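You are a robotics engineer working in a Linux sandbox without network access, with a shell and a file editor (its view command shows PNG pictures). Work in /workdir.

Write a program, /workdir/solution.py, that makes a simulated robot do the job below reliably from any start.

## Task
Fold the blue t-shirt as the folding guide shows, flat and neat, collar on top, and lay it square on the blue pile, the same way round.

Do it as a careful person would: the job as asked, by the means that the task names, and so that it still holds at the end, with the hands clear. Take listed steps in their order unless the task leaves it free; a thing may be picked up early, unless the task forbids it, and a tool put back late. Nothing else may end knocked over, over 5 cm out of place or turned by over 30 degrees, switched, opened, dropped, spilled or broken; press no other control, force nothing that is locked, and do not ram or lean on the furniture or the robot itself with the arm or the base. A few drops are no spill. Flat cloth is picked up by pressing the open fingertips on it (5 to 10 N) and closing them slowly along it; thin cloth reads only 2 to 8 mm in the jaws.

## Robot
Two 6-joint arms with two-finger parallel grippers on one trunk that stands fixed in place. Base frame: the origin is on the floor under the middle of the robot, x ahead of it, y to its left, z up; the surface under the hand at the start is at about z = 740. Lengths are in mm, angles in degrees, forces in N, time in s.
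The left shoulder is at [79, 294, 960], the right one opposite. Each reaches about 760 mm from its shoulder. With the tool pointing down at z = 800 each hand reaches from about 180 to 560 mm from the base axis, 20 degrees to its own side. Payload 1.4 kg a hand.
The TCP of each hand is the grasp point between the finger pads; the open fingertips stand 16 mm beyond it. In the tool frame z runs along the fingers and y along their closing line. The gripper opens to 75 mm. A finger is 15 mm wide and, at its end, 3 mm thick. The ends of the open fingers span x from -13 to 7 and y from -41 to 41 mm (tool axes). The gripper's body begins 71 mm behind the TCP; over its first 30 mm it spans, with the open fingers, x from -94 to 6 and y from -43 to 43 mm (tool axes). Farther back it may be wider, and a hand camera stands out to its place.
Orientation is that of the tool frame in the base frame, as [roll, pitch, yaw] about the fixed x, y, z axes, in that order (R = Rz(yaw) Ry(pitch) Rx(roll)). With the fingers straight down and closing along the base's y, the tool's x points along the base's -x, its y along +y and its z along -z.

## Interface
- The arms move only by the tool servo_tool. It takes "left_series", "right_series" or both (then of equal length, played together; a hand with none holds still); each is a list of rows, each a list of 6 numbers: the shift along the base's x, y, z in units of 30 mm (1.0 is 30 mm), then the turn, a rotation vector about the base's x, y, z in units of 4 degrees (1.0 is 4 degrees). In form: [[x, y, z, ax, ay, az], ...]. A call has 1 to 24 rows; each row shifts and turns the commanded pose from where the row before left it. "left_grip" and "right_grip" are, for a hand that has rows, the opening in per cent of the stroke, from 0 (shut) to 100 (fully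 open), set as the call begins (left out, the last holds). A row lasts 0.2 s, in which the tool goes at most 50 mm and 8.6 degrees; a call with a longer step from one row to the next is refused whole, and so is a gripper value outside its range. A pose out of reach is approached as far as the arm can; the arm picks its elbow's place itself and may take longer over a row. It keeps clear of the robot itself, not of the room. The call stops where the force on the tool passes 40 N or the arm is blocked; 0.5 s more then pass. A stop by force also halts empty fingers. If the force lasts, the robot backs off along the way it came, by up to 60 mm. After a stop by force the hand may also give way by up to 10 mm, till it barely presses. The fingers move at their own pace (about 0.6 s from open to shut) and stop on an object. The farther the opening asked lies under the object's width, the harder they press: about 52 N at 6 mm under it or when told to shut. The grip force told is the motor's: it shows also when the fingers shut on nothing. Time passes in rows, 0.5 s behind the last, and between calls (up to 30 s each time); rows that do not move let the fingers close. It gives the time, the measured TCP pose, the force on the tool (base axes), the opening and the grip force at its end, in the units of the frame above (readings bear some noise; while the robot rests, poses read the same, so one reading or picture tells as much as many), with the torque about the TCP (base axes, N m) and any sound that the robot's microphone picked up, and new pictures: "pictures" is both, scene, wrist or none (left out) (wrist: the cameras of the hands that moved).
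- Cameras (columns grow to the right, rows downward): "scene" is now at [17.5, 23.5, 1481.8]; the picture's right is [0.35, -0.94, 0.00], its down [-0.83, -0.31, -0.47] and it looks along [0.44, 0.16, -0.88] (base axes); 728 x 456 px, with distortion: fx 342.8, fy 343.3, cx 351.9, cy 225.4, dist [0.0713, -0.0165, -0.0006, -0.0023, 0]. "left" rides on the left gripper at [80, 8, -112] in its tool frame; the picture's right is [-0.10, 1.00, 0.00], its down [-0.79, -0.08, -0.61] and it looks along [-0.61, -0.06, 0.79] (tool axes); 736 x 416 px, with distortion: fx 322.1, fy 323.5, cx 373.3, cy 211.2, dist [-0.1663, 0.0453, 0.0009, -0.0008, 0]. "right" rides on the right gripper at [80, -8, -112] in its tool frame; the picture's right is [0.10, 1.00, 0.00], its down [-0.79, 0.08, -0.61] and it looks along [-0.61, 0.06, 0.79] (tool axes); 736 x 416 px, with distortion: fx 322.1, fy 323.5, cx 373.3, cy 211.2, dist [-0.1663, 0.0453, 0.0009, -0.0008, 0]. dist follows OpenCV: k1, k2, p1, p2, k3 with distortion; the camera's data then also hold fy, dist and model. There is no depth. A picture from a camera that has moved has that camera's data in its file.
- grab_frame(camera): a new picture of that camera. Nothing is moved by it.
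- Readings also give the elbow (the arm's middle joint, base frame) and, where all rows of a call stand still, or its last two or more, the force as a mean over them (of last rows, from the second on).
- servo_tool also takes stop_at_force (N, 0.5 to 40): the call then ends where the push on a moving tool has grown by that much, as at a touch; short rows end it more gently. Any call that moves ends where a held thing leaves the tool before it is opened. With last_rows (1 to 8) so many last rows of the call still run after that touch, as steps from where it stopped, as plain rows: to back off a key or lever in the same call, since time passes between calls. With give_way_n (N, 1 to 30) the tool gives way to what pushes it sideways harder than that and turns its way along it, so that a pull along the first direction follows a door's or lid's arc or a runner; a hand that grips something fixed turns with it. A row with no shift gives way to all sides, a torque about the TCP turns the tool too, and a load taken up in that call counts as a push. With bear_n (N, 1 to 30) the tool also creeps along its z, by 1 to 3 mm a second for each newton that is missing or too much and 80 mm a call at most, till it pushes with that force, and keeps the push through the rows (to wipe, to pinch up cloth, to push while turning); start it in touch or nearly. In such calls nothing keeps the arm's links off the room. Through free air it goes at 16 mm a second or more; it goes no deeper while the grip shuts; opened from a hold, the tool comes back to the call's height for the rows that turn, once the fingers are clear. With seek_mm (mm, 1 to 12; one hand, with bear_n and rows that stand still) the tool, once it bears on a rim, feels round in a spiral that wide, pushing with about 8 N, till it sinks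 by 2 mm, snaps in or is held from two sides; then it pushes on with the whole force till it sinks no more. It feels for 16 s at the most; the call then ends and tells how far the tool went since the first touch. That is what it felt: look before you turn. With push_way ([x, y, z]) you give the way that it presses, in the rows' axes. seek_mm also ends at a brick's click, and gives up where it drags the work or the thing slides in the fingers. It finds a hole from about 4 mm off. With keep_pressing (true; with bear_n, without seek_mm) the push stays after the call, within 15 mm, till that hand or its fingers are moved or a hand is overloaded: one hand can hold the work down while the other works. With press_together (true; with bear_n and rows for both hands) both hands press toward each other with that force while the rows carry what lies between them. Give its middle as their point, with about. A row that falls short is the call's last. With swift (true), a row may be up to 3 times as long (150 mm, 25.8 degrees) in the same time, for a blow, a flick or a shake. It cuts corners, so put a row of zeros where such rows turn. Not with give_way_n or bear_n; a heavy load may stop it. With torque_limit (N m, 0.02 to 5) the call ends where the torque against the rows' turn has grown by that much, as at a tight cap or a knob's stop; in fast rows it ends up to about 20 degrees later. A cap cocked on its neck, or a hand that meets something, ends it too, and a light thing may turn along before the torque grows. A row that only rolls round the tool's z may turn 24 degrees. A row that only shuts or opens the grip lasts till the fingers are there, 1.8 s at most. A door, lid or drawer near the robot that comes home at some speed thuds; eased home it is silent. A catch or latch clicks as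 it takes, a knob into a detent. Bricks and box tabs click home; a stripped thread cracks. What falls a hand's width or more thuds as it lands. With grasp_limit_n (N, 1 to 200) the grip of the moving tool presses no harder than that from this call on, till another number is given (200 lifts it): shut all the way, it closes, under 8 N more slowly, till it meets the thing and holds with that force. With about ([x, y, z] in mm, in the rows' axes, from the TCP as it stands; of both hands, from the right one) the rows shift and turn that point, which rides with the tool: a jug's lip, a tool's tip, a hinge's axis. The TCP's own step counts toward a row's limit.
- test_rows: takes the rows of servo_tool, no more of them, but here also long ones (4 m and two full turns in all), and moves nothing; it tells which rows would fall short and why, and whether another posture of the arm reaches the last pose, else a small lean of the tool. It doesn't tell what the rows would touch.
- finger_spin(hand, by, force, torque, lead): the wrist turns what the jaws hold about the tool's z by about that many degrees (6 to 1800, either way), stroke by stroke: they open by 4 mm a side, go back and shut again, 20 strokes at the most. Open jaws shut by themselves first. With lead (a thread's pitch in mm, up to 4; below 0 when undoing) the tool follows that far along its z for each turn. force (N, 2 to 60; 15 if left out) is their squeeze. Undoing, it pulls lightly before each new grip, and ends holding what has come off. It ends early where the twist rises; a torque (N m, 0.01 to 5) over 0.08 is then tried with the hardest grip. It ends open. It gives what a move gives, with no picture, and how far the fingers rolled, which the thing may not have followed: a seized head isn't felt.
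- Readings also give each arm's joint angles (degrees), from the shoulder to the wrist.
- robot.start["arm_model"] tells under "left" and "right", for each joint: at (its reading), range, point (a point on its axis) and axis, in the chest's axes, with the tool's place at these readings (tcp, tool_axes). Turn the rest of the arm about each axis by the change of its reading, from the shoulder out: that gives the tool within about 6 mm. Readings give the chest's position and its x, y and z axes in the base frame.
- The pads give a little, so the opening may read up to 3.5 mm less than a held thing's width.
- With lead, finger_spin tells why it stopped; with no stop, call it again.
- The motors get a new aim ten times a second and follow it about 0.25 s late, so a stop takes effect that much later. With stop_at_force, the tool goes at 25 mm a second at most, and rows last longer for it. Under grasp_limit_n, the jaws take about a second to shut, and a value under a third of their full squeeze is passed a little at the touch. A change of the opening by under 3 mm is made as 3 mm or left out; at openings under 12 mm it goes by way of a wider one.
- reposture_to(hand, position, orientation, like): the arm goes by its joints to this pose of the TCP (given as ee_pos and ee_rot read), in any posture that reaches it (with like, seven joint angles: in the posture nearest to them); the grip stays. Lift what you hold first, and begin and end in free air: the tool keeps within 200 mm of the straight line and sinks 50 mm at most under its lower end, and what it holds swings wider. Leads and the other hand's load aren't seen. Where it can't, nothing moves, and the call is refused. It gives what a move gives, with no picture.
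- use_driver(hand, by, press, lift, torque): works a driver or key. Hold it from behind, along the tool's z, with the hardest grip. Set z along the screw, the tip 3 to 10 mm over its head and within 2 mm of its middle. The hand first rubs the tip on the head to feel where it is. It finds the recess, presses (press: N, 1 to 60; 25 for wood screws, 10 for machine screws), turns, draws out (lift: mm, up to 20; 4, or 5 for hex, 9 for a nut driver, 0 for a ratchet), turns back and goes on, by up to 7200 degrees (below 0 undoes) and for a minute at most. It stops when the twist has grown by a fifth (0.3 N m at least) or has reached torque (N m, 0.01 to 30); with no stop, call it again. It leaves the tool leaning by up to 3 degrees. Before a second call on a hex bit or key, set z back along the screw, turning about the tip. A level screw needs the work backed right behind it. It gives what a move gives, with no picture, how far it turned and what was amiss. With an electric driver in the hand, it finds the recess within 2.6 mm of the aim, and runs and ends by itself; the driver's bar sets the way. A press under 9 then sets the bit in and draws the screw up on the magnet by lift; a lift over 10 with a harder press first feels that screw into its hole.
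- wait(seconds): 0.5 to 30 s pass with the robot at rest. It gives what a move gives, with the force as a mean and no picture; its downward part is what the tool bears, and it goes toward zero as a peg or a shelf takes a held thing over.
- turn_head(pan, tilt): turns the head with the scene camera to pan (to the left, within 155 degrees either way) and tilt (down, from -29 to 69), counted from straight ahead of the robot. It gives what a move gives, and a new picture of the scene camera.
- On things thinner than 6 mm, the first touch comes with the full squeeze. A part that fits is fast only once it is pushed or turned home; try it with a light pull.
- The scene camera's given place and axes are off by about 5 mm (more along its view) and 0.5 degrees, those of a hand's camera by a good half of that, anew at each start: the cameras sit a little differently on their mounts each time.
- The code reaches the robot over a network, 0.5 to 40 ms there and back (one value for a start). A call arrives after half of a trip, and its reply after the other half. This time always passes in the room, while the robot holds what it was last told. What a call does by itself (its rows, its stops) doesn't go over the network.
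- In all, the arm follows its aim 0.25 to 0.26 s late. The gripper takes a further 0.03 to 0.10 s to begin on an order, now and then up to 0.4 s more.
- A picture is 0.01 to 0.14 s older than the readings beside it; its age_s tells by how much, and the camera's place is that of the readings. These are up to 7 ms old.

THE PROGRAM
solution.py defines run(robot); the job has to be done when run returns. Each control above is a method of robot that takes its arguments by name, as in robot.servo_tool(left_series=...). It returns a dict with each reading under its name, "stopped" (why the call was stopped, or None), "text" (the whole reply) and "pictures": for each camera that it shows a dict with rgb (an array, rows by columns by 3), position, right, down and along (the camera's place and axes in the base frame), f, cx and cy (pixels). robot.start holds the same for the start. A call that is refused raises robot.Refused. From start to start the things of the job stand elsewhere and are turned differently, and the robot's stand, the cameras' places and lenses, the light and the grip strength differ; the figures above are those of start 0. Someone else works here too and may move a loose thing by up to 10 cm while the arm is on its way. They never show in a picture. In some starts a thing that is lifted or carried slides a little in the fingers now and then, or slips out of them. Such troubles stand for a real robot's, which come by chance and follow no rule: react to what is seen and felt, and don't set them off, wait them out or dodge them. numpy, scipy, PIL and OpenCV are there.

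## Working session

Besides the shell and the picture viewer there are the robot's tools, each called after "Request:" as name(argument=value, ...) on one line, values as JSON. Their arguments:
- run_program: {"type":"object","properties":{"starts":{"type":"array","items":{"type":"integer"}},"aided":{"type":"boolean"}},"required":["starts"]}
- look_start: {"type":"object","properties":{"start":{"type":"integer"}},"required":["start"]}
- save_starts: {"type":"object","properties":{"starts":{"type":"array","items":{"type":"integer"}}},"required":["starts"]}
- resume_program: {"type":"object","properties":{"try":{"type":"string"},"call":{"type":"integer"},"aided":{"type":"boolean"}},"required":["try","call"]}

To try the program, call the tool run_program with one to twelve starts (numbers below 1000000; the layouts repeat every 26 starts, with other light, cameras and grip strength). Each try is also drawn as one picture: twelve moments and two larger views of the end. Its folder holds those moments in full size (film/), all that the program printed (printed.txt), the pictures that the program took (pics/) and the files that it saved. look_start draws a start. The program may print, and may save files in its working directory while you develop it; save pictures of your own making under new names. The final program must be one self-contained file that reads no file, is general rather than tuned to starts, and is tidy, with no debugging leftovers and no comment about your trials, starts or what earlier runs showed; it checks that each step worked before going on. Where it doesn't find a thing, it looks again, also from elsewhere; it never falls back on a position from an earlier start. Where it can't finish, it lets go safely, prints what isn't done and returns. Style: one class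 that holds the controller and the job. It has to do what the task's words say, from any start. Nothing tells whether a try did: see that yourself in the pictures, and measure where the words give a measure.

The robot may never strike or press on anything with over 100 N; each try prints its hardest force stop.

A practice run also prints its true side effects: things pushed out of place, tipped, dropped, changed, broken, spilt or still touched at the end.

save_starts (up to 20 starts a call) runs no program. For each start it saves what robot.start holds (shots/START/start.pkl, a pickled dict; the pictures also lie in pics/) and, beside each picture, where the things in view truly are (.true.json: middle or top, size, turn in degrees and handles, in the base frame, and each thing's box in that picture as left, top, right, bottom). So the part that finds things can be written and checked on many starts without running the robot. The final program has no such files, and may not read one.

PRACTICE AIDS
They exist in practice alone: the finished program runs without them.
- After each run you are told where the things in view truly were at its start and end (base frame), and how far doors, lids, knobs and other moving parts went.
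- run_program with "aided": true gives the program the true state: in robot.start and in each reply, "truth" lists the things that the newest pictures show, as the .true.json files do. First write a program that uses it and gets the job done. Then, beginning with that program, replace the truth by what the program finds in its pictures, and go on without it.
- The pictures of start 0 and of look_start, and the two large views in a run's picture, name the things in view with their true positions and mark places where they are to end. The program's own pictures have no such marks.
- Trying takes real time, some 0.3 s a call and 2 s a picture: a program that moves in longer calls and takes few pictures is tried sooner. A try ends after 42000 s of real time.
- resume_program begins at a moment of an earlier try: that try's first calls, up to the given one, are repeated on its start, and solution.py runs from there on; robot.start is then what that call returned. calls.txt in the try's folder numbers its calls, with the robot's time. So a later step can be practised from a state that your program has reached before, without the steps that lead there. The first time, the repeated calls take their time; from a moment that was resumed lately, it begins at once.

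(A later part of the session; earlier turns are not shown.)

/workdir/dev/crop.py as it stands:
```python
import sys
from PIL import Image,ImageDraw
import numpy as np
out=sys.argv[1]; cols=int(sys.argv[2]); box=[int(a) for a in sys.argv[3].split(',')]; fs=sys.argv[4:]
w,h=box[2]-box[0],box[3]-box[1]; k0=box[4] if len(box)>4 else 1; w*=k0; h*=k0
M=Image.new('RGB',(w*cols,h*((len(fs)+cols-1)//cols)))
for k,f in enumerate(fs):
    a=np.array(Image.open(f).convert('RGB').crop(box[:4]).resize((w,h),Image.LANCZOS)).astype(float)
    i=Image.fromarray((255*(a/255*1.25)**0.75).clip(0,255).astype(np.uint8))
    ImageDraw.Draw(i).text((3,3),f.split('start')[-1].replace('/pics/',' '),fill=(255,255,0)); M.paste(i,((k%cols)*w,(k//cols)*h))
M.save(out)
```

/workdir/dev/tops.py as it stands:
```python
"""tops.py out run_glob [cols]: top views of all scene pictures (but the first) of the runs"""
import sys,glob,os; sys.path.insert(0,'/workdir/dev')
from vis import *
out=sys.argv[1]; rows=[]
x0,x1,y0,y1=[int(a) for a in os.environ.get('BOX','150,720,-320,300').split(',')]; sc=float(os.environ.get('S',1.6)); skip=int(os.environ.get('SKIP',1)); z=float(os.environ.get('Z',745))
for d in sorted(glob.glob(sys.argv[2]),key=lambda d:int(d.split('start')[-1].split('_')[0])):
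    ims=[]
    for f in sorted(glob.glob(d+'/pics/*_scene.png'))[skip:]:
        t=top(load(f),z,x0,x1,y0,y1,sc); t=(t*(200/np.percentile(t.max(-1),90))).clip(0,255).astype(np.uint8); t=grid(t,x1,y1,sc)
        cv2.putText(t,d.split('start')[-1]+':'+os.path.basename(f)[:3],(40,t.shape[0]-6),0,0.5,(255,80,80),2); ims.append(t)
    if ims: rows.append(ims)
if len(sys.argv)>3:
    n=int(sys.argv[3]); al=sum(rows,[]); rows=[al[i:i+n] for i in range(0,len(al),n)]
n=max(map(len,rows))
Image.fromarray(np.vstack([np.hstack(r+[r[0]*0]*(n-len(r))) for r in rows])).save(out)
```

Request:
run_program(starts=[180,203,217,259,272,301], aided=true)

```text
start 180: the program ran to its end; ended at 109 s after 60 calls; force stops 0; side effects: none; picture: runs/028_start180/film.png
truly, at the start (base frame, mm): blue t-shirt middle [454.0, -22.0, 742.0], its own corners (two of the hem, then the upper outer ends) [[218.0, -183.0, 742.0], [227.0, 150.0, 742.0], [573.0, 227.0, 742.0], [563.0, -277.0, 743.0]], the middle of its top edge [657.0, -27.0, 742.0], 100% lying open; folded blue t-shirt middle [338.0, -425.0, 792.0], turned -98.0 degrees; folded blue t-shirt middle [340.0, -433.0, 771.0], turned -97.0 degrees; folded blue t-shirt middle [346.0, -430.0, 750.0], turned -100.0 degrees; folding guide middle [756.0, -175.0, 873.0], turned -95.0 degrees
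truly, at the end (base frame, mm): blue t-shirt middle [345.0, -388.0, 818.0], its own corners (two of the hem, then the upper outer ends) [[434.0, -357.0, 804.0], [467.0, -448.0, 785.0], [371.0, -318.0, 769.0], [362.0, -430.0, 826.0]], the middle of its top edge [429.0, -439.0, 823.0], 23% lying open; folded blue t-shirt middle [338.0, -425.0, 792.0], turned -98.0 degrees; folded blue t-shirt middle [340.0, -433.0, 771.0], turned -97.0 degrees; folded blue t-shirt middle [346.0, -430.0, 750.0], turned -100.0 degrees

start 203: the program ran to its end; ended at 110 s after 60 calls; force stops 0; side effects: none; picture: runs/028_start203/film.png
truly, at the start (base frame, mm): blue t-shirt middle [478.0, 24.0, 742.0], its own corners (two of the hem, then the upper outer ends) [[260.0, -160.0, 742.0], [234.0, 172.0, 742.0], [572.0, 284.0, 743.0], [612.0, -219.0, 743.0]], the middle of its top edge [680.0, 40.0, 742.0], 100% lying open; folded blue t-shirt middle [416.0, -446.0, 792.0], turned -98.0 degrees; folded blue t-shirt middle [419.0, -456.0, 771.0], turned -96.0 degrees; folded blue t-shirt middle [424.0, -453.0, 750.0], turned -99.0 degrees
truly, at the end (base frame, mm): blue t-shirt middle [394.0, -437.0, 823.0], its own corners (two of the hem, then the upper outer ends) [[456.0, -372.0, 804.0], [388.0, -451.0, 812.0], [437.0, -349.0, 806.0], [413.0, -481.0, 827.0]], the middle of its top edge [501.0, -467.0, 804.0], 21% lying open; folded blue t-shirt middle [416.0, -446.0, 792.0], turned -98.0 degrees; folded blue t-shirt middle [419.0, -456.0, 771.0], turned -96.0 degrees; folded blue t-shirt middle [424.0, -453.0, 750.0], turned -99.0 degrees

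start 217: the program ran to its end; ended at 119 s after 65 calls; force stops 0; side effects: none; picture: runs/028_start217/film.png
truly, at the start (base frame, mm): blue t-shirt middle [496.0, -63.0, 742.0], its own corners (two of the hem, then the upper outer ends) [[271.0, -238.0, 742.0], [258.0, 94.0, 742.0], [600.0, 194.0, 743.0], [620.0, -311.0, 743.0]], the middle of its top edge [698.0, -55.0, 742.0], 100% lying open; folded blue t-shirt middle [330.0, -359.0, 792.0], turned -99.0 degrees; folded blue t-shirt middle [332.0, -368.0, 771.0], turned -98.0 degrees; folded blue t-shirt middle [338.0, -365.0, 750.0], turned -100.0 degrees
truly, at the end (base frame, mm): blue t-shirt middle [333.0, -328.0, 816.0], its own corners (two of the hem, then the upper outer ends) [[421.0, -274.0, 772.0], [454.0, -363.0, 805.0], [395.0, -321.0, 807.0], [376.0, -231.0, 795.0]], the middle of its top edge [413.0, -389.0, 836.0], 24% lying open; folded blue t-shirt middle [330.0, -359.0, 792.0], turned -99.0 degrees; folded blue t-shirt middle [332.0, -368.0, 771.0], turned -98.0 degrees; folded blue t-shirt middle [338.0, -365.0, 750.0], turned -100.0 degrees

start 259: the program ran to its end; ended at 110 s after 60 calls; force stops 0; side effects: none; picture: runs/028_start259/film.png
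truly, at the start (base frame, mm): blue t-shirt middle [440.0, 33.0, 742.0], its own corners (two of the hem, then the upper outer ends) [[222.0, -151.0, 742.0], [196.0, 181.0, 742.0], [535.0, 294.0, 743.0], [574.0, -209.0, 743.0]], the middle of its top edge [642.0, 49.0, 742.0], 100% lying open; folded blue t-shirt middle [317.0, -274.0, 792.0], turned -85.0 degrees; folded blue t-shirt middle [324.0, -278.0, 771.0], turned -84.0 degrees; folded blue t-shirt middle [328.0, -273.0, 750.0], turned -87.0 degrees
truly, at the end (base frame, mm): blue t-shirt middle [308.0, -252.0, 814.0], its own corners (two of the hem, then the upper outer ends) [[375.0, -126.0, 742.0], [325.0, -282.0, 809.0], [362.0, -175.0, 803.0], [315.0, -314.0, 828.0]], the middle of its top edge [412.0, -268.0, 804.0], 27% lying open; folded blue t-shirt middle [317.0, -274.0, 792.0], turned -85.0 degrees; folded blue t-shirt middle [324.0, -278.0, 771.0], turned -84.0 degrees; folded blue t-shirt middle [328.0, -274.0, 750.0], turned -87.0 degrees

start 272: the program ran to its end; ended at 83 s after 44 calls; force stops 0; side effects: none; picture: runs/028_start272/film.png
truly, at the start (base frame, mm): blue t-shirt middle [435.0, 61.0, 742.0], its own corners (two of the hem, then the upper outer ends) [[248.0, -154.0, 742.0], [171.0, 170.0, 742.0], [487.0, 332.0, 744.0], [605.0, -158.0, 743.0]], the middle of its top edge [632.0, 108.0, 742.0], 100% lying open; folded blue t-shirt middle [418.0, -345.0, 792.0], turned -93.0 degrees; folded blue t-shirt middle [421.0, -354.0, 771.0], turned -92.0 degrees; folded blue t-shirt middle [426.0, -350.0, 750.0], turned -95.0 degrees
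truly, at the end (base frame, mm): blue t-shirt middle [417.0, 62.0, 748.0], its own corners (two of the hem, then the upper outer ends) [[210.0, -28.0, 752.0], [194.0, 110.0, 747.0], [543.0, 39.0, 745.0], [517.0, 133.0, 765.0]], the middle of its top edge [610.0, 114.0, 742.0], 53% lying open; folded blue t-shirt middle [418.0, -345.0, 792.0], turned -93.0 degrees; folded blue t-shirt middle [421.0, -354.0, 771.0], turned -92.0 degrees; folded blue t-shirt middle [426.0, -350.0, 750.0], turned -95.0 degrees
FAILED hem

start 301: the program ran to its end; ended at 125 s after 67 calls; force stops 0; side effects: none; picture: runs/028_start301/film.png
truly, at the start (base frame, mm): blue t-shirt middle [448.0, 32.0, 742.0], its own corners (two of the hem, then the upper outer ends) [[259.0, -182.0, 742.0], [184.0, 142.0, 742.0], [502.0, 304.0, 743.0], [616.0, -188.0, 743.0]], the middle of its top edge [645.0, 78.0, 742.0], 100% lying open; folded blue t-shirt middle [306.0, -451.0, 792.0], turned -93.0 degrees; folded blue t-shirt middle [309.0, -460.0, 771.0], turned -92.0 degrees; folded blue t-shirt middle [314.0, -456.0, 750.0], turned -94.0 degrees
truly, at the end (base frame, mm): blue t-shirt middle [297.0, -425.0, 820.0], its own corners (two of the hem, then the upper outer ends) [[316.0, -350.0, 771.0], [346.0, -457.0, 845.0], [351.0, -351.0, 779.0], [307.0, -488.0, 833.0]], the middle of its top edge [401.0, -456.0, 815.0], 22% lying open; folded blue t-shirt middle [306.0, -451.0, 792.0], turned -93.0 degrees; folded blue t-shirt middle [309.0, -460.0, 771.0], turned -92.0 degrees; folded blue t-shirt middle [314.0, -456.0, 750.0], turned -94.0 degrees
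```

```bash
cd /workdir; ls runs/028_start180/pics | grep png | tr '\n' ' '; for d in runs/028_*; do echo $d; grep -E "HALVES|neck pred|^packet|^pitch|FAILED|^shirt|!" $d/log.txt | cut -c1-200; done; SKIP=6 S=2 BOX=150,720,-230,230 python3 dev/tops.py /tmp/a.png 'runs/028_*'
```

```text
000_left.png 000_right.png 000_scene.png 002_scene.png 003_scene.png 004_left.png 014_scene.png 015_left.png 026_scene.png 027_right.png 037_scene.png 038_right.png 049_scene.png 050_left.png 050_right.png 056_scene.png 057_left.png 057_right.png 061_scene.png 062_right.png 067_right.png 068_right.png 070_right.png 074_scene.png 075_right.png runs/028_start180
shirt (215-14j) -1.2 0.84 [163, 163, 163, 163, 162, 202, 235, 233, 145] [162, 163, 163, 164, 163, 203, 235, 240, 149]
shirt (216-12j) -1.2 0.89 [97, 100, 99, 102, 115, 188, 228, 184, 119] [166, 165, 165, 164, 165, 205, 237, 241, 151]
shirt (216-11j) -1.3 0.87 [94, 97, 93, 91, 91, 89, 87, 85, 82] [166, 165, 165, 166, 165, 205, 237, 241, 151]
shirt (217-11j) -1.5 0.78 [94, 96, 93, 91, 91, 89, 88, 86, 83] [99, 99, 100, 107, 119, 190, 231, 186, 119]
shirt (217-11j) -1.4 0.78 [94, 97, 93, 92, 91, 90, 88, 86, 83] [98, 99, 102, 103, 103, 102, 96, 98, 96]
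HALVES {1: [97.42752382311939j, (420+83.4893720847721j)], -1: [102.96003116747505j, (420+96.84301109305206j)]} (8-7j)
neck predicted (514-20j) seen (502-7j) 1.0
packet (412-8j) 0.0 (182+206j)
pitch 15 pile (333-418j) -6.31982420864415
runs/028_start203
shirt (254+3j) 4.5 1.0 [163, 163, 164, 163, 163, 195, 236, 243, 155] [163, 164, 164, 163, 164, 200, 235, 243, 155]
shirt (252+4j) 4.9 0.94 [103, 102, 101, 116, 130, 199, 240, 197, 127] [165, 165, 165, 165, 164, 202, 238, 246, 157]
shirt (252+3j) 5.1 0.84 [97, 98, 98, 96, 94, 92, 93, 95, 94] [164, 165, 165, 165, 166, 204, 236, 246, 154]
shirt (251+0j) 5.5 0.78 [95, 98, 98, 97, 95, 93, 93, 94, 92] [94, 93, 95, 101, 118, 192, 233, 188, 121]
shirt (251+1j) 5.1 0.77 [96, 97, 98, 97, 96, 94, 94, 94, 91] [93, 94, 96, 95, 93, 93, 92, 89, 95]
HALVES {1: [98.52820428435824j, (420+91.88531861677554j)], -1: [96.5093762017664j, (420+91.21388179125721j)]} (-4+0j)
neck predicted (535+28j) seen (535+28j) 0.0
packet (460+28j) 3.3 (207+209j)
pitch 15 pile (419-444j) -6.388947875183602
runs/028_start217
shirt (262-73j) 2.7 0.98 [164, 164, 164, 164, 164, 204, 237, 243, 153] [164, 164, 165, 164, 164, 205, 238, 243, 152]
shirt (262-71j) 2.5 0.97 [101, 102, 104, 108, 115, 185, 232, 191, 130] [166, 165, 165, 164, 165, 206, 237, 245, 155]
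shirt (262-71j) 2.5 0.97 [96, 97, 95, 96, 94, 93, 93, 94, 88] [166, 165, 165, 164, 165, 206, 237, 245, 155]
shirt (263-72j) 2.5 0.93 [94, 97, 96, 97, 94, 94, 93, 94, 89] [113, 114, 115, 116, 121, 192, 236, 192, 125]
   ! right hand out of reach, approached as far as the arm can: row 1 (row 1: the arm can't take that pose from this posture; short by 5.0 mm and 0.0 degrees)
shirt (263-71j) 2.4 0.93 [93, 96, 96, 96, 94, 94, 93, 94, 89] [113, 115, 115, 116, 121, 192, 236, 193, 125]
shirt (263-71j) 2.5 0.95 [93, 96, 96, 96, 94, 94, 93, 94, 89] [100, 100, 102, 102, 100, 99, 98, 96, 95]
HALVES {1: [97.61077278401353j, (420+91.37213560219247j)], -1: [102.6597844451695j, (420+97.22693920853882j)]} (20-6j)
neck predicted (525-62j) seen (561-102j) 0.2619047619047619
packet (439-77j) 4.5 (194+207j)
pitch 15 pile (330-355j) -8.371365923567613
runs/028_start259
shirt (217+18j) 4.7 1.0 [165, 166, 165, 165, 165, 208, 238, 246, 159] [165, 166, 166, 165, 165, 208, 238, 249, 160]
shirt (210+17j) 5.4 1.0 [101, 107, 115, 120, 134, 197, 241, 209, 143] [165, 164, 164, 164, 165, 204, 236, 249, 161]
shirt (209+16j) 5.8 1.0 [101, 107, 110, 106, 105, 101, 99, 98, 93] [164, 164, 164, 165, 165, 205, 237, 248, 161]
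shirt (206+20j) 4.5 0.86 [98, 103, 107, 106, 105, 101, 100, 98, 91] [103, 105, 103, 108, 117, 194, 238, 193, 128]
shirt (205+22j) 4.1 0.84 [96, 102, 107, 106, 105, 102, 100, 98, 91] [103, 104, 100, 96, 92, 90, 89, 91, 90]
HALVES {1: [111.06299168575049j, (420+94.91792629536376j)], -1: [104.2693253834836j, (420+85.04413359522741j)]} (-7-1j)
neck predicted (502+41j) seen (529+53j) 0.5119047619047619
packet (426+47j) 7.4 (212+213j)
pitch 15 pile (322-270j) 6.2699489466362675
runs/028_start272
shirt (198+6j) 13.9 0.79 [0, 163, 163, 163, 162, 162, 231, 241, 154] [162, 162, 163, 163, 163, 203, 234, 242, 152]
   ! left hand out of reach, approached as far as the arm can: row 8 (row 8: the arm would meet the robot's body; short by 9.0 mm and 1.0 degrees)
shirt (198+10j) 13.8 0.98 [0, 160, 160, 160, 159, 194, 230, 235, 147] [165, 165, 165, 165, 165, 205, 238, 243, 154]
shirt (182+15j) 13.9 0.75 [0, 99, 117, 131, 140, 193, 231, 208, 130] [162, 164, 164, 165, 165, 204, 236, 246, 157]
shirt (181+10j) 15.2 0.72 [0, 101, 95, 83, 79, 76, 77, 77, 74] [162, 163, 164, 165, 166, 202, 237, 246, 159]
shirt (176+8j) 15.1 0.57 [0, 103, 97, 85, 79, 76, 77, 76, 72] [89, 96, 100, 103, 117, 189, 235, 197, 134]
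shirt (174+13j) 14.1 0.57 [0, 98, 93, 82, 78, 75, 76, 76, 73] [45, 100, 103, 102, 100, 98, 95, 90, 90]
HALVES {1: [97.86388391472167j, (420+68.45283266645052j)], -1: [105.22104054402274j, (420+89.80028854934129j)]} (12-3j)
   ! left hand out of reach, approached as far as the arm can: row 17 (row 17: the arm would meet the robot's body; short by 42.0 mm and 0.0 degrees)
FAILED hem
runs/028_start301
shirt (217-9j) 13.1 0.97 [165, 165, 165, 166, 166, 205, 238, 249, 160] [166, 166, 166, 166, 166, 205, 237, 246, 159]
shirt (216-11j) 13.6 1.0 [115, 122, 127, 134, 137, 193, 240, 210, 143] [165, 165, 165, 165, 165, 204, 238, 244, 159]
shirt (215-12j) 13.7 0.99 [109, 109, 106, 103, 101, 96, 95, 95, 91] [164, 165, 165, 165, 165, 204, 237, 246, 158]
shirt (214-11j) 13.3 0.96 [108, 109, 106, 103, 101, 97, 95, 95, 90] [97, 99, 100, 116, 131, 202, 242, 196, 126]
   ! right hand out of reach, approached as far as the arm can: row 2 (row 2: the arm can't take that pose from this posture; short by 6.0 mm and 0.0 degrees)
shirt (214-10j) 12.9 0.89 [107, 108, 106, 104, 102, 98, 96, 94, 90] [97, 100, 101, 117, 133, 202, 238, 199, 121]
shirt (214-10j) 12.9 0.93 [107, 108, 106, 103, 102, 97, 96, 94, 90] [97, 99, 100, 97, 95, 93, 93, 95, 95]
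HALVES {1: [110.45070362688759j, (420+89.94914638367948j)], -1: [99.32320660913362j, (420+92.26410546353048j)]} (8-7j)
neck predicted (502+61j) seen (527+69j) 1.0
packet (429+49j) 11.8 (201+209j)
pitch 15 pile (300-439j) -2.3682426980886424
```

View /tmp/a.png

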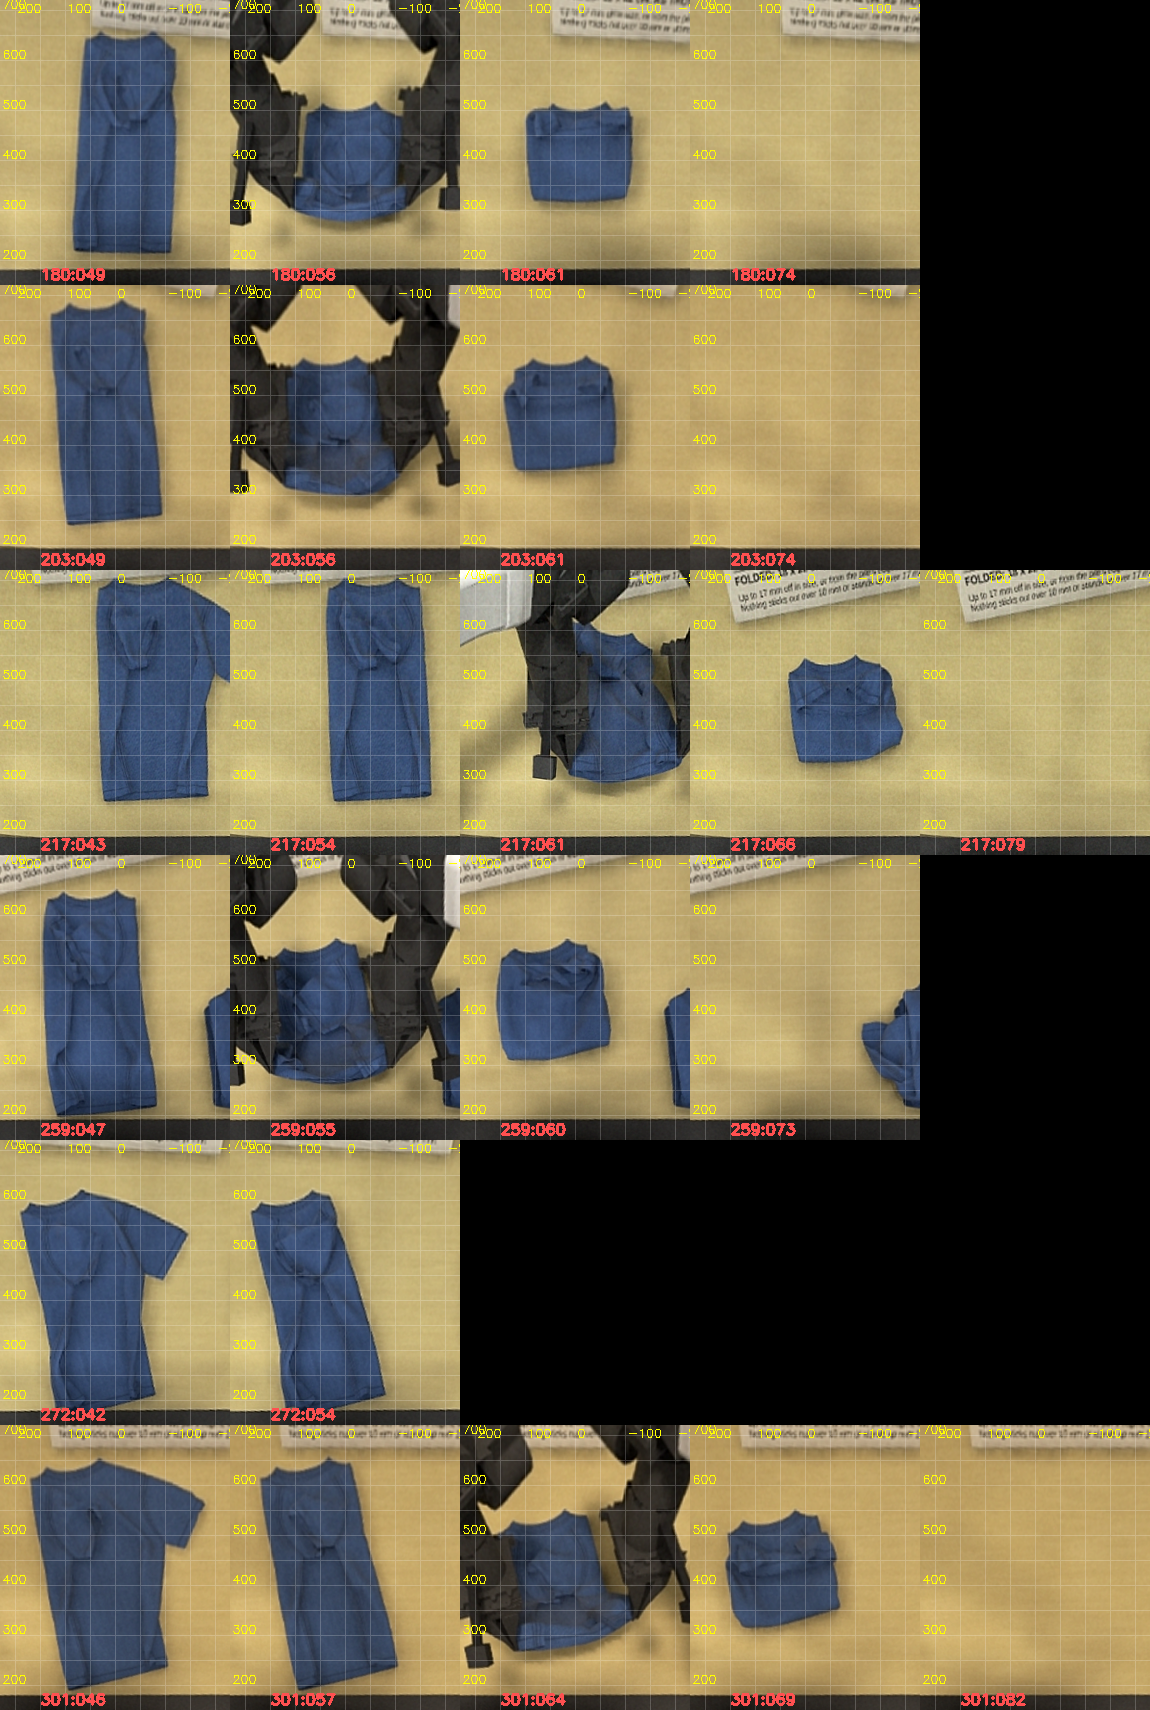

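```bash
cd /workdir; F=""; for s in 180 203 217 259 301; do F="$F $(ls runs/028_start$s/pics/*_right.png | tail -4 | sed -n '1p;4p')"; done; python3 dev/crop.py /tmp/a.png 2 0,0,736,416 $F; grep -A40 HALVES runs/028_start217/log.txt | cut -c1-330 | head -24;  for s in 180 203 259 301; do grep -A60 HALVES runs/028_start$s/log.txt | grep -E "look|turn_over" | cut -c1-360; done
```

```text
HALVES {1: [97.61077278401353j, (420+91.37213560219247j)], -1: [102.6597844451695j, (420+97.22693920853882j)]} (20-6j)
45 pinch l t 84.1 [289.9  18.2 785.7] off [ 0.6  1.2 -1.1] F [-1.8, -0.1, 0.7] w 33.8  real 570 
45 pinch r t 84.1 [ 299.2 -176.7  784.9] off [ 1.7 -2.2 -1.9] F [1.2, -0.3, 0.2] w 34.2  real 570 
locate {'left': (np.complex128(-2-6j), np.float64(0.8968557719423734)), 'right': (np.complex128(3+13j), np.float64(0.8969067060147714))}
46 pinch l t 85.0 [266.4  17.9 766.9] off [-0.6  1.4 -4.1] F [2.7, -3.0, -0.2] w 33.8  real 581 
46 pinch r t 85.0 [ 280.6 -156.5  769.6] off [ 1.  -2.  -2.2] F [0.1, -0.5, 1.8] w 34.2  real 581 
47 pinch.stay l t 86.8 [266.2  16.9 760.9] off [ -0.8   0.4 -10.1] F [2.1, 1.2, 9.1] w 33.5  real 618 
47 pinch.stay r t 86.8 [ 279.1 -155.4  757. ] off [ -0.5  -0.9 -14.8] F [1.5, -1.9, 9.1] w 34.2  real 618 
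48 pinch l t 88.2 [264.6   1.7 761.1] off [-6.1  2.1 -9.4] F [2.8, -0.1, 13.0] w 1.8  real 656 
48 pinch r t 88.2 [ 275.9 -138.8  757. ] off [ -6.   -1.4 -14.3] F [1.7, -0.7, 8.7] w 2.5  real 656 
49 fold_hem l t 90.5 [243.2   4.7 967.2] off [ 1.5  0.4 -3.4] F [1.1, 0.2, -0.9] w 1.8  real 699 
49 fold_hem r t 90.5 [ 257.5 -146.1  967.9] off [ 3.6 -1.  -2.7] F [-0.4, 0.6, -1.7] w 2.2  real 699 
50 look {'centre': [428.0, -72.0, 829.0], 'corners': [[237.0, 9.0, 945.0], [245.0, -152.0, 951.0], [600.0, -117.0, 742.0], [605.0, 19.0, 758.0]], 'top_z': 960.0, 'own_corners': [[251.0, -136.0, 946.0], [243.0, -36.0, 934.0], [540.0, -83.0, 765.0], [533.0, -141.0, 753.0]], 'neck': [599.0, -63.0, 742.0]} PILE [([330.0, -359.0], -9
neck predicted (525-62j) seen (561-102j) 0.2619047619047619
51 fold_hem l t 93.3 [438.   17.4 874.3] off [ 0.   2.  -0.8] F [-5.6, 2.7, -0.2] w 1.8  real 737 
51 fold_hem r t 93.3 [ 452.5 -138.8  875.7] off [ 1.6 -1.2  0.3] F [-5.3, -1.3, -0.5] w 2.2  real 737 
52 fold_hem.stay l t 94.6 [438.2  17.1 874.5] off [ 0.2  1.7 -0.6] F [-0.1, -0.9, 0.9] w 23.8  real 760 
52 fold_hem.stay r t 94.6 [ 452.3 -138.7  875.6] off [ 1.4 -1.1  0.2] F [-3.8, -0.9, -1.0] w 24.1  real 760 
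53 park l t 98.2 [260.9 469.9 947.7] off [ 0.9 -0.1 -2.3] F [1.9, 1.5, 0.4] w 23.8  real 775 
53 park r t 98.2 [ 201.2 -600.7  949.3] off [ 1.2 -0.7 -0.7] F [1.6, -2.7, 0.5] w 24.1  real 775 
54 look {'centre': [432.0, -78.0, 756.0], 'corners': [[338.0, 12.0, 759.0], [364.0, -184.0, 766.0], [532.0, -150.0, 749.0], [518.0, 32.0, 745.0]], 'top_z': 801.0, 'own_corners': [[461.0, -90.0, 772.0], [460.0, -42.0, 779.0], [472.0, -81.0, 745.0], [496.0, -153.0, 756.0]], 'neck': [537.0, -51.0, 742.0]} PILE [([330.0, -359.0], -9
packet (439-77j) 4.5 (194+207j)
pitch 15 pile (330-355j) -8.371365923567613
55 pinch r t 101.6 [ 444.  -170.1  789.2] off [ 0.7 -0.6  1.2] F [0.1, 0.2, 2.0] w 50.0  real 787 
45 look {'centre': [346.0, -13.0, 801.0], 'corners': [[229.0, 73.0, 952.0], [230.0, -95.0, 961.0], [495.0, -118.0, 749.0], [506.0, 70.0, 745.0]], 'top_z': 964.0, 'own_corners': [[224.0, -56.0, 948.0], [234.0, 50.0, 960.0], [404.0, -47.0, 760.0], [445.0, 9.0, 757.0]], 'neck': [511.0, -12.0, 742.0]} PILE [([338.0, -425.0], -98.0)] GUIDE []
49 look {'centre': [412.0, -13.0, 755.0], 'corners': [[328.0, 81.0, 757.0], [327.0, -104.0, 765.0], [495.0, -118.0, 749.0], [505.0, 70.0, 745.0]], 'top_z': 793.0, 'own_corners': [[464.0, -47.0, 783.0], [457.0, 29.0, 782.0], [404.0, -48.0, 756.0], [446.0, 10.0, 753.0]], 'neck': [511.0, -12.0, 742.0]} PILE [([338.0, -425.0], -98.0)] GUIDE []
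54 turn_over r t 98.3 [ 415.4 -102.8 1014.2] off [2.5 3.8 3.8] F [1.0, 2.2, -0.7] w 6.2  real 866 
55 turn_over r t 101.1 [ 325.8 -503.6 1015.2] off [2.4 2.4 4.7] F [-2.3, 1.2, -3.0] w 6.1  real 935 
56 turn_over r t 103.8 [ 345.4 -348.9  843.5] off [4.9 3.4 5.5] F [0.7, 0.2, 1.4] w 5.8  real 1015 
59 look {'centre': [345.0, -388.0, 818.0], 'corners': [[237.0, -430.0, 818.0], [441.0, -498.0, 811.0], [423.0, -312.0, 833.0], [276.0, -305.0, 845.0]], 'top_z': 864.0, 'own_corners': [[434.0, -357.0, 804.0], [467.0, -448.0, 785.0], [371.0, -318.0, 769.0], [362.0, -430.0, 826.0]], 'neck': [429.0, -439.0, 823.0]} PILE [([338.0, -425.0], -98.0)] GUIDE []
45 look {'centre': [383.0, 21.0, 801.0], 'corners': [[231.0, 89.0, 949.0], [249.0, -79.0, 941.0], [547.0, -65.0, 748.0], [545.0, 123.0, 747.0]], 'top_z': 961.0, 'own_corners': [[235.0, -40.0, 944.0], [236.0, 47.0, 955.0], [464.0, -20.0, 756.0], [470.0, 70.0, 764.0]], 'neck': [559.0, 34.0, 742.0]} PILE [([416.0, -446.0], -98.0)] GUIDE []
49 look {'centre': [442.0, 27.0, 753.0], 'corners': [[347.0, 122.0, 759.0], [358.0, -75.0, 754.0], [546.0, -65.0, 749.0], [545.0, 123.0, 748.0]], 'top_z': 795.0, 'own_corners': [[489.0, -10.0, 781.0], [515.0, 77.0, 776.0], [464.0, -21.0, 751.0], [471.0, 71.0, 756.0]], 'neck': [558.0, 33.0, 742.0]} PILE [([416.0, -446.0], -98.0)] GUIDE []
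54 turn_over r t 99.0 [ 454.4  -65.5 1007.6] off [ 1.   2.  -2.8] F [-1.8, -0.9, -2.9] w 6.4  real 923 
55 turn_over r t 102.0 [ 397.6 -529.1 1008.2] off [ 0.7  0.9 -2.3] F [-3.2, 1.9, -2.8] w 6.4  real 997 
56 turn_over r t 104.7 [ 415.5 -374.9  837. ] off [ 1.2  1.3 -1. ] F [-0.7, -0.3, 1.8] w 6.1  real 1082 
59 look {'centre': [394.0, -437.0, 823.0], 'corners': [[325.0, -360.0, 852.0], [304.0, -494.0, 812.0], [500.0, -536.0, 804.0], [464.0, -371.0, 830.0]], 'top_z': 872.0, 'own_corners': [[456.0, -372.0, 804.0], [388.0, -451.0, 812.0], [437.0, -349.0, 806.0], [413.0, -481.0, 827.0]], 'neck': [501.0, -467.0, 804.0]} PILE [([416.0, -446.0], -98.0)] GUIDE []
45 look {'centre': [350.0, 38.0, 802.0], 'corners': [[207.0, 99.0, 952.0], [219.0, -70.0, 958.0], [533.0, -25.0, 749.0], [506.0, 141.0, 750.0]], 'top_z': 958.0, 'own_corners': [[207.0, -44.0, 954.0], [233.0, 67.0, 941.0], [443.0, 35.0, 755.0], [420.0, 94.0, 768.0]], 'neck': [524.0, 63.0, 742.0]} PILE [([317.0, -274.0], -85.0)] GUIDE []
49 look {'centre': [409.0, 41.0, 754.0], 'corners': [[303.0, 129.0, 761.0], [333.0, -69.0, 751.0], [531.0, -26.0, 749.0], [504.0, 140.0, 752.0]], 'top_z': 803.0, 'own_corners': [[483.0, 12.0, 766.0], [493.0, 106.0, 745.0], [442.0, 36.0, 754.0], [420.0, 97.0, 761.0]], 'neck': [523.0, 62.0, 742.0]} PILE [([317.0, -274.0], -85.0)] GUIDE []
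54 turn_over r t 99.0 [ 423.1  -48.5 1012.5] off [0.8 0.8 2.1] F [-0.4, 0.1, -1.6] w 5.3  real 904 
55 turn_over r t 101.4 [ 316.3 -355.9 1012.4] off [1.6 1.8 1.9] F [2.1, 0.0, 1.0] w 5.3  real 969 
56 turn_over r t 103.9 [ 299.  -205.3  842.3] off [0.6 2.6 4.3] F [0.5, -0.2, 1.7] w 4.9  real 1050 
59 look {'centre': [308.0, -252.0, 814.0], 'corners': [[214.0, -185.0, 797.0], [223.0, -327.0, 816.0], [430.0, -343.0, 812.0], [375.0, -117.0, 750.0]], 'top_z': 847.0, 'own_corners': [[375.0, -126.0, 742.0], [325.0, -282.0, 809.0], [362.0, -175.0, 803.0], [315.0, -314.0, 828.0]], 'neck': [412.0, -268.0, 804.0]} PILE [([317.0, -274.0], -85.0)] GUIDE []
52 look {'centre': [363.0, 20.0, 805.0], 'corners': [[204.0, 73.0, 950.0], [251.0, -96.0, 950.0], [545.0, -31.0, 745.0], [505.0, 143.0, 751.0]], 'top_z': 965.0, 'own_corners': [[239.0, -64.0, 965.0], [212.0, 44.0, 948.0], [448.0, 14.0, 758.0], [434.0, 80.0, 767.0]], 'neck': [532.0, 59.0, 742.0]} PILE [([306.0, -451.0], -93.0)] GUIDE []
56 look {'centre': [418.0, 33.0, 755.0], 'corners': [[323.0, 116.0, 767.0], [358.0, -78.0, 751.0], [544.0, -32.0, 747.0], [505.0, 143.0, 751.0]], 'top_z': 807.0, 'own_corners': [[429.0, -20.0, 797.0], [429.0, 65.0, 789.0], [448.0, 14.0, 755.0], [436.0, 81.0, 757.0]], 'neck': [532.0, 58.0, 742.0]} PILE [([306.0, -451.0], -93.0)] GUIDE []
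61 turn_over r t 113.4 [ 449.1  -52.6 1004.5] off [ 3.5 -2.3 -5.5] F [-2.5, -3.4, -2.6] w 9.0  real 1064 
62 turn_over r t 116.6 [ 294.4 -529.8 1007.1] off [ 1.2 -1.1 -3.4] F [-0.5, 0.2, -0.1] w 9.0  real 1149 
63 turn_over r t 119.1 [ 303.9 -379.4  835.6] off [ 4.4 -1.3 -2.4] F [-1.2, 0.8, 5.4] w 9.0  real 1213 
66 look {'centre': [297.0, -425.0, 820.0], 'corners': [[206.0, -481.0, 807.0], [410.0, -519.0, 809.0], [389.0, -368.0, 815.0], [219.0, -359.0, 831.0]], 'top_z': 854.0, 'own_corners': [[316.0, -350.0, 771.0], [346.0, -457.0, 845.0], [351.0, -351.0, 779.0], [307.0, -488.0, 833.0]], 'neck': [401.0, -456.0, 815.0]} PILE [([306.0, -451.0], -93.0)] GUIDE []
```

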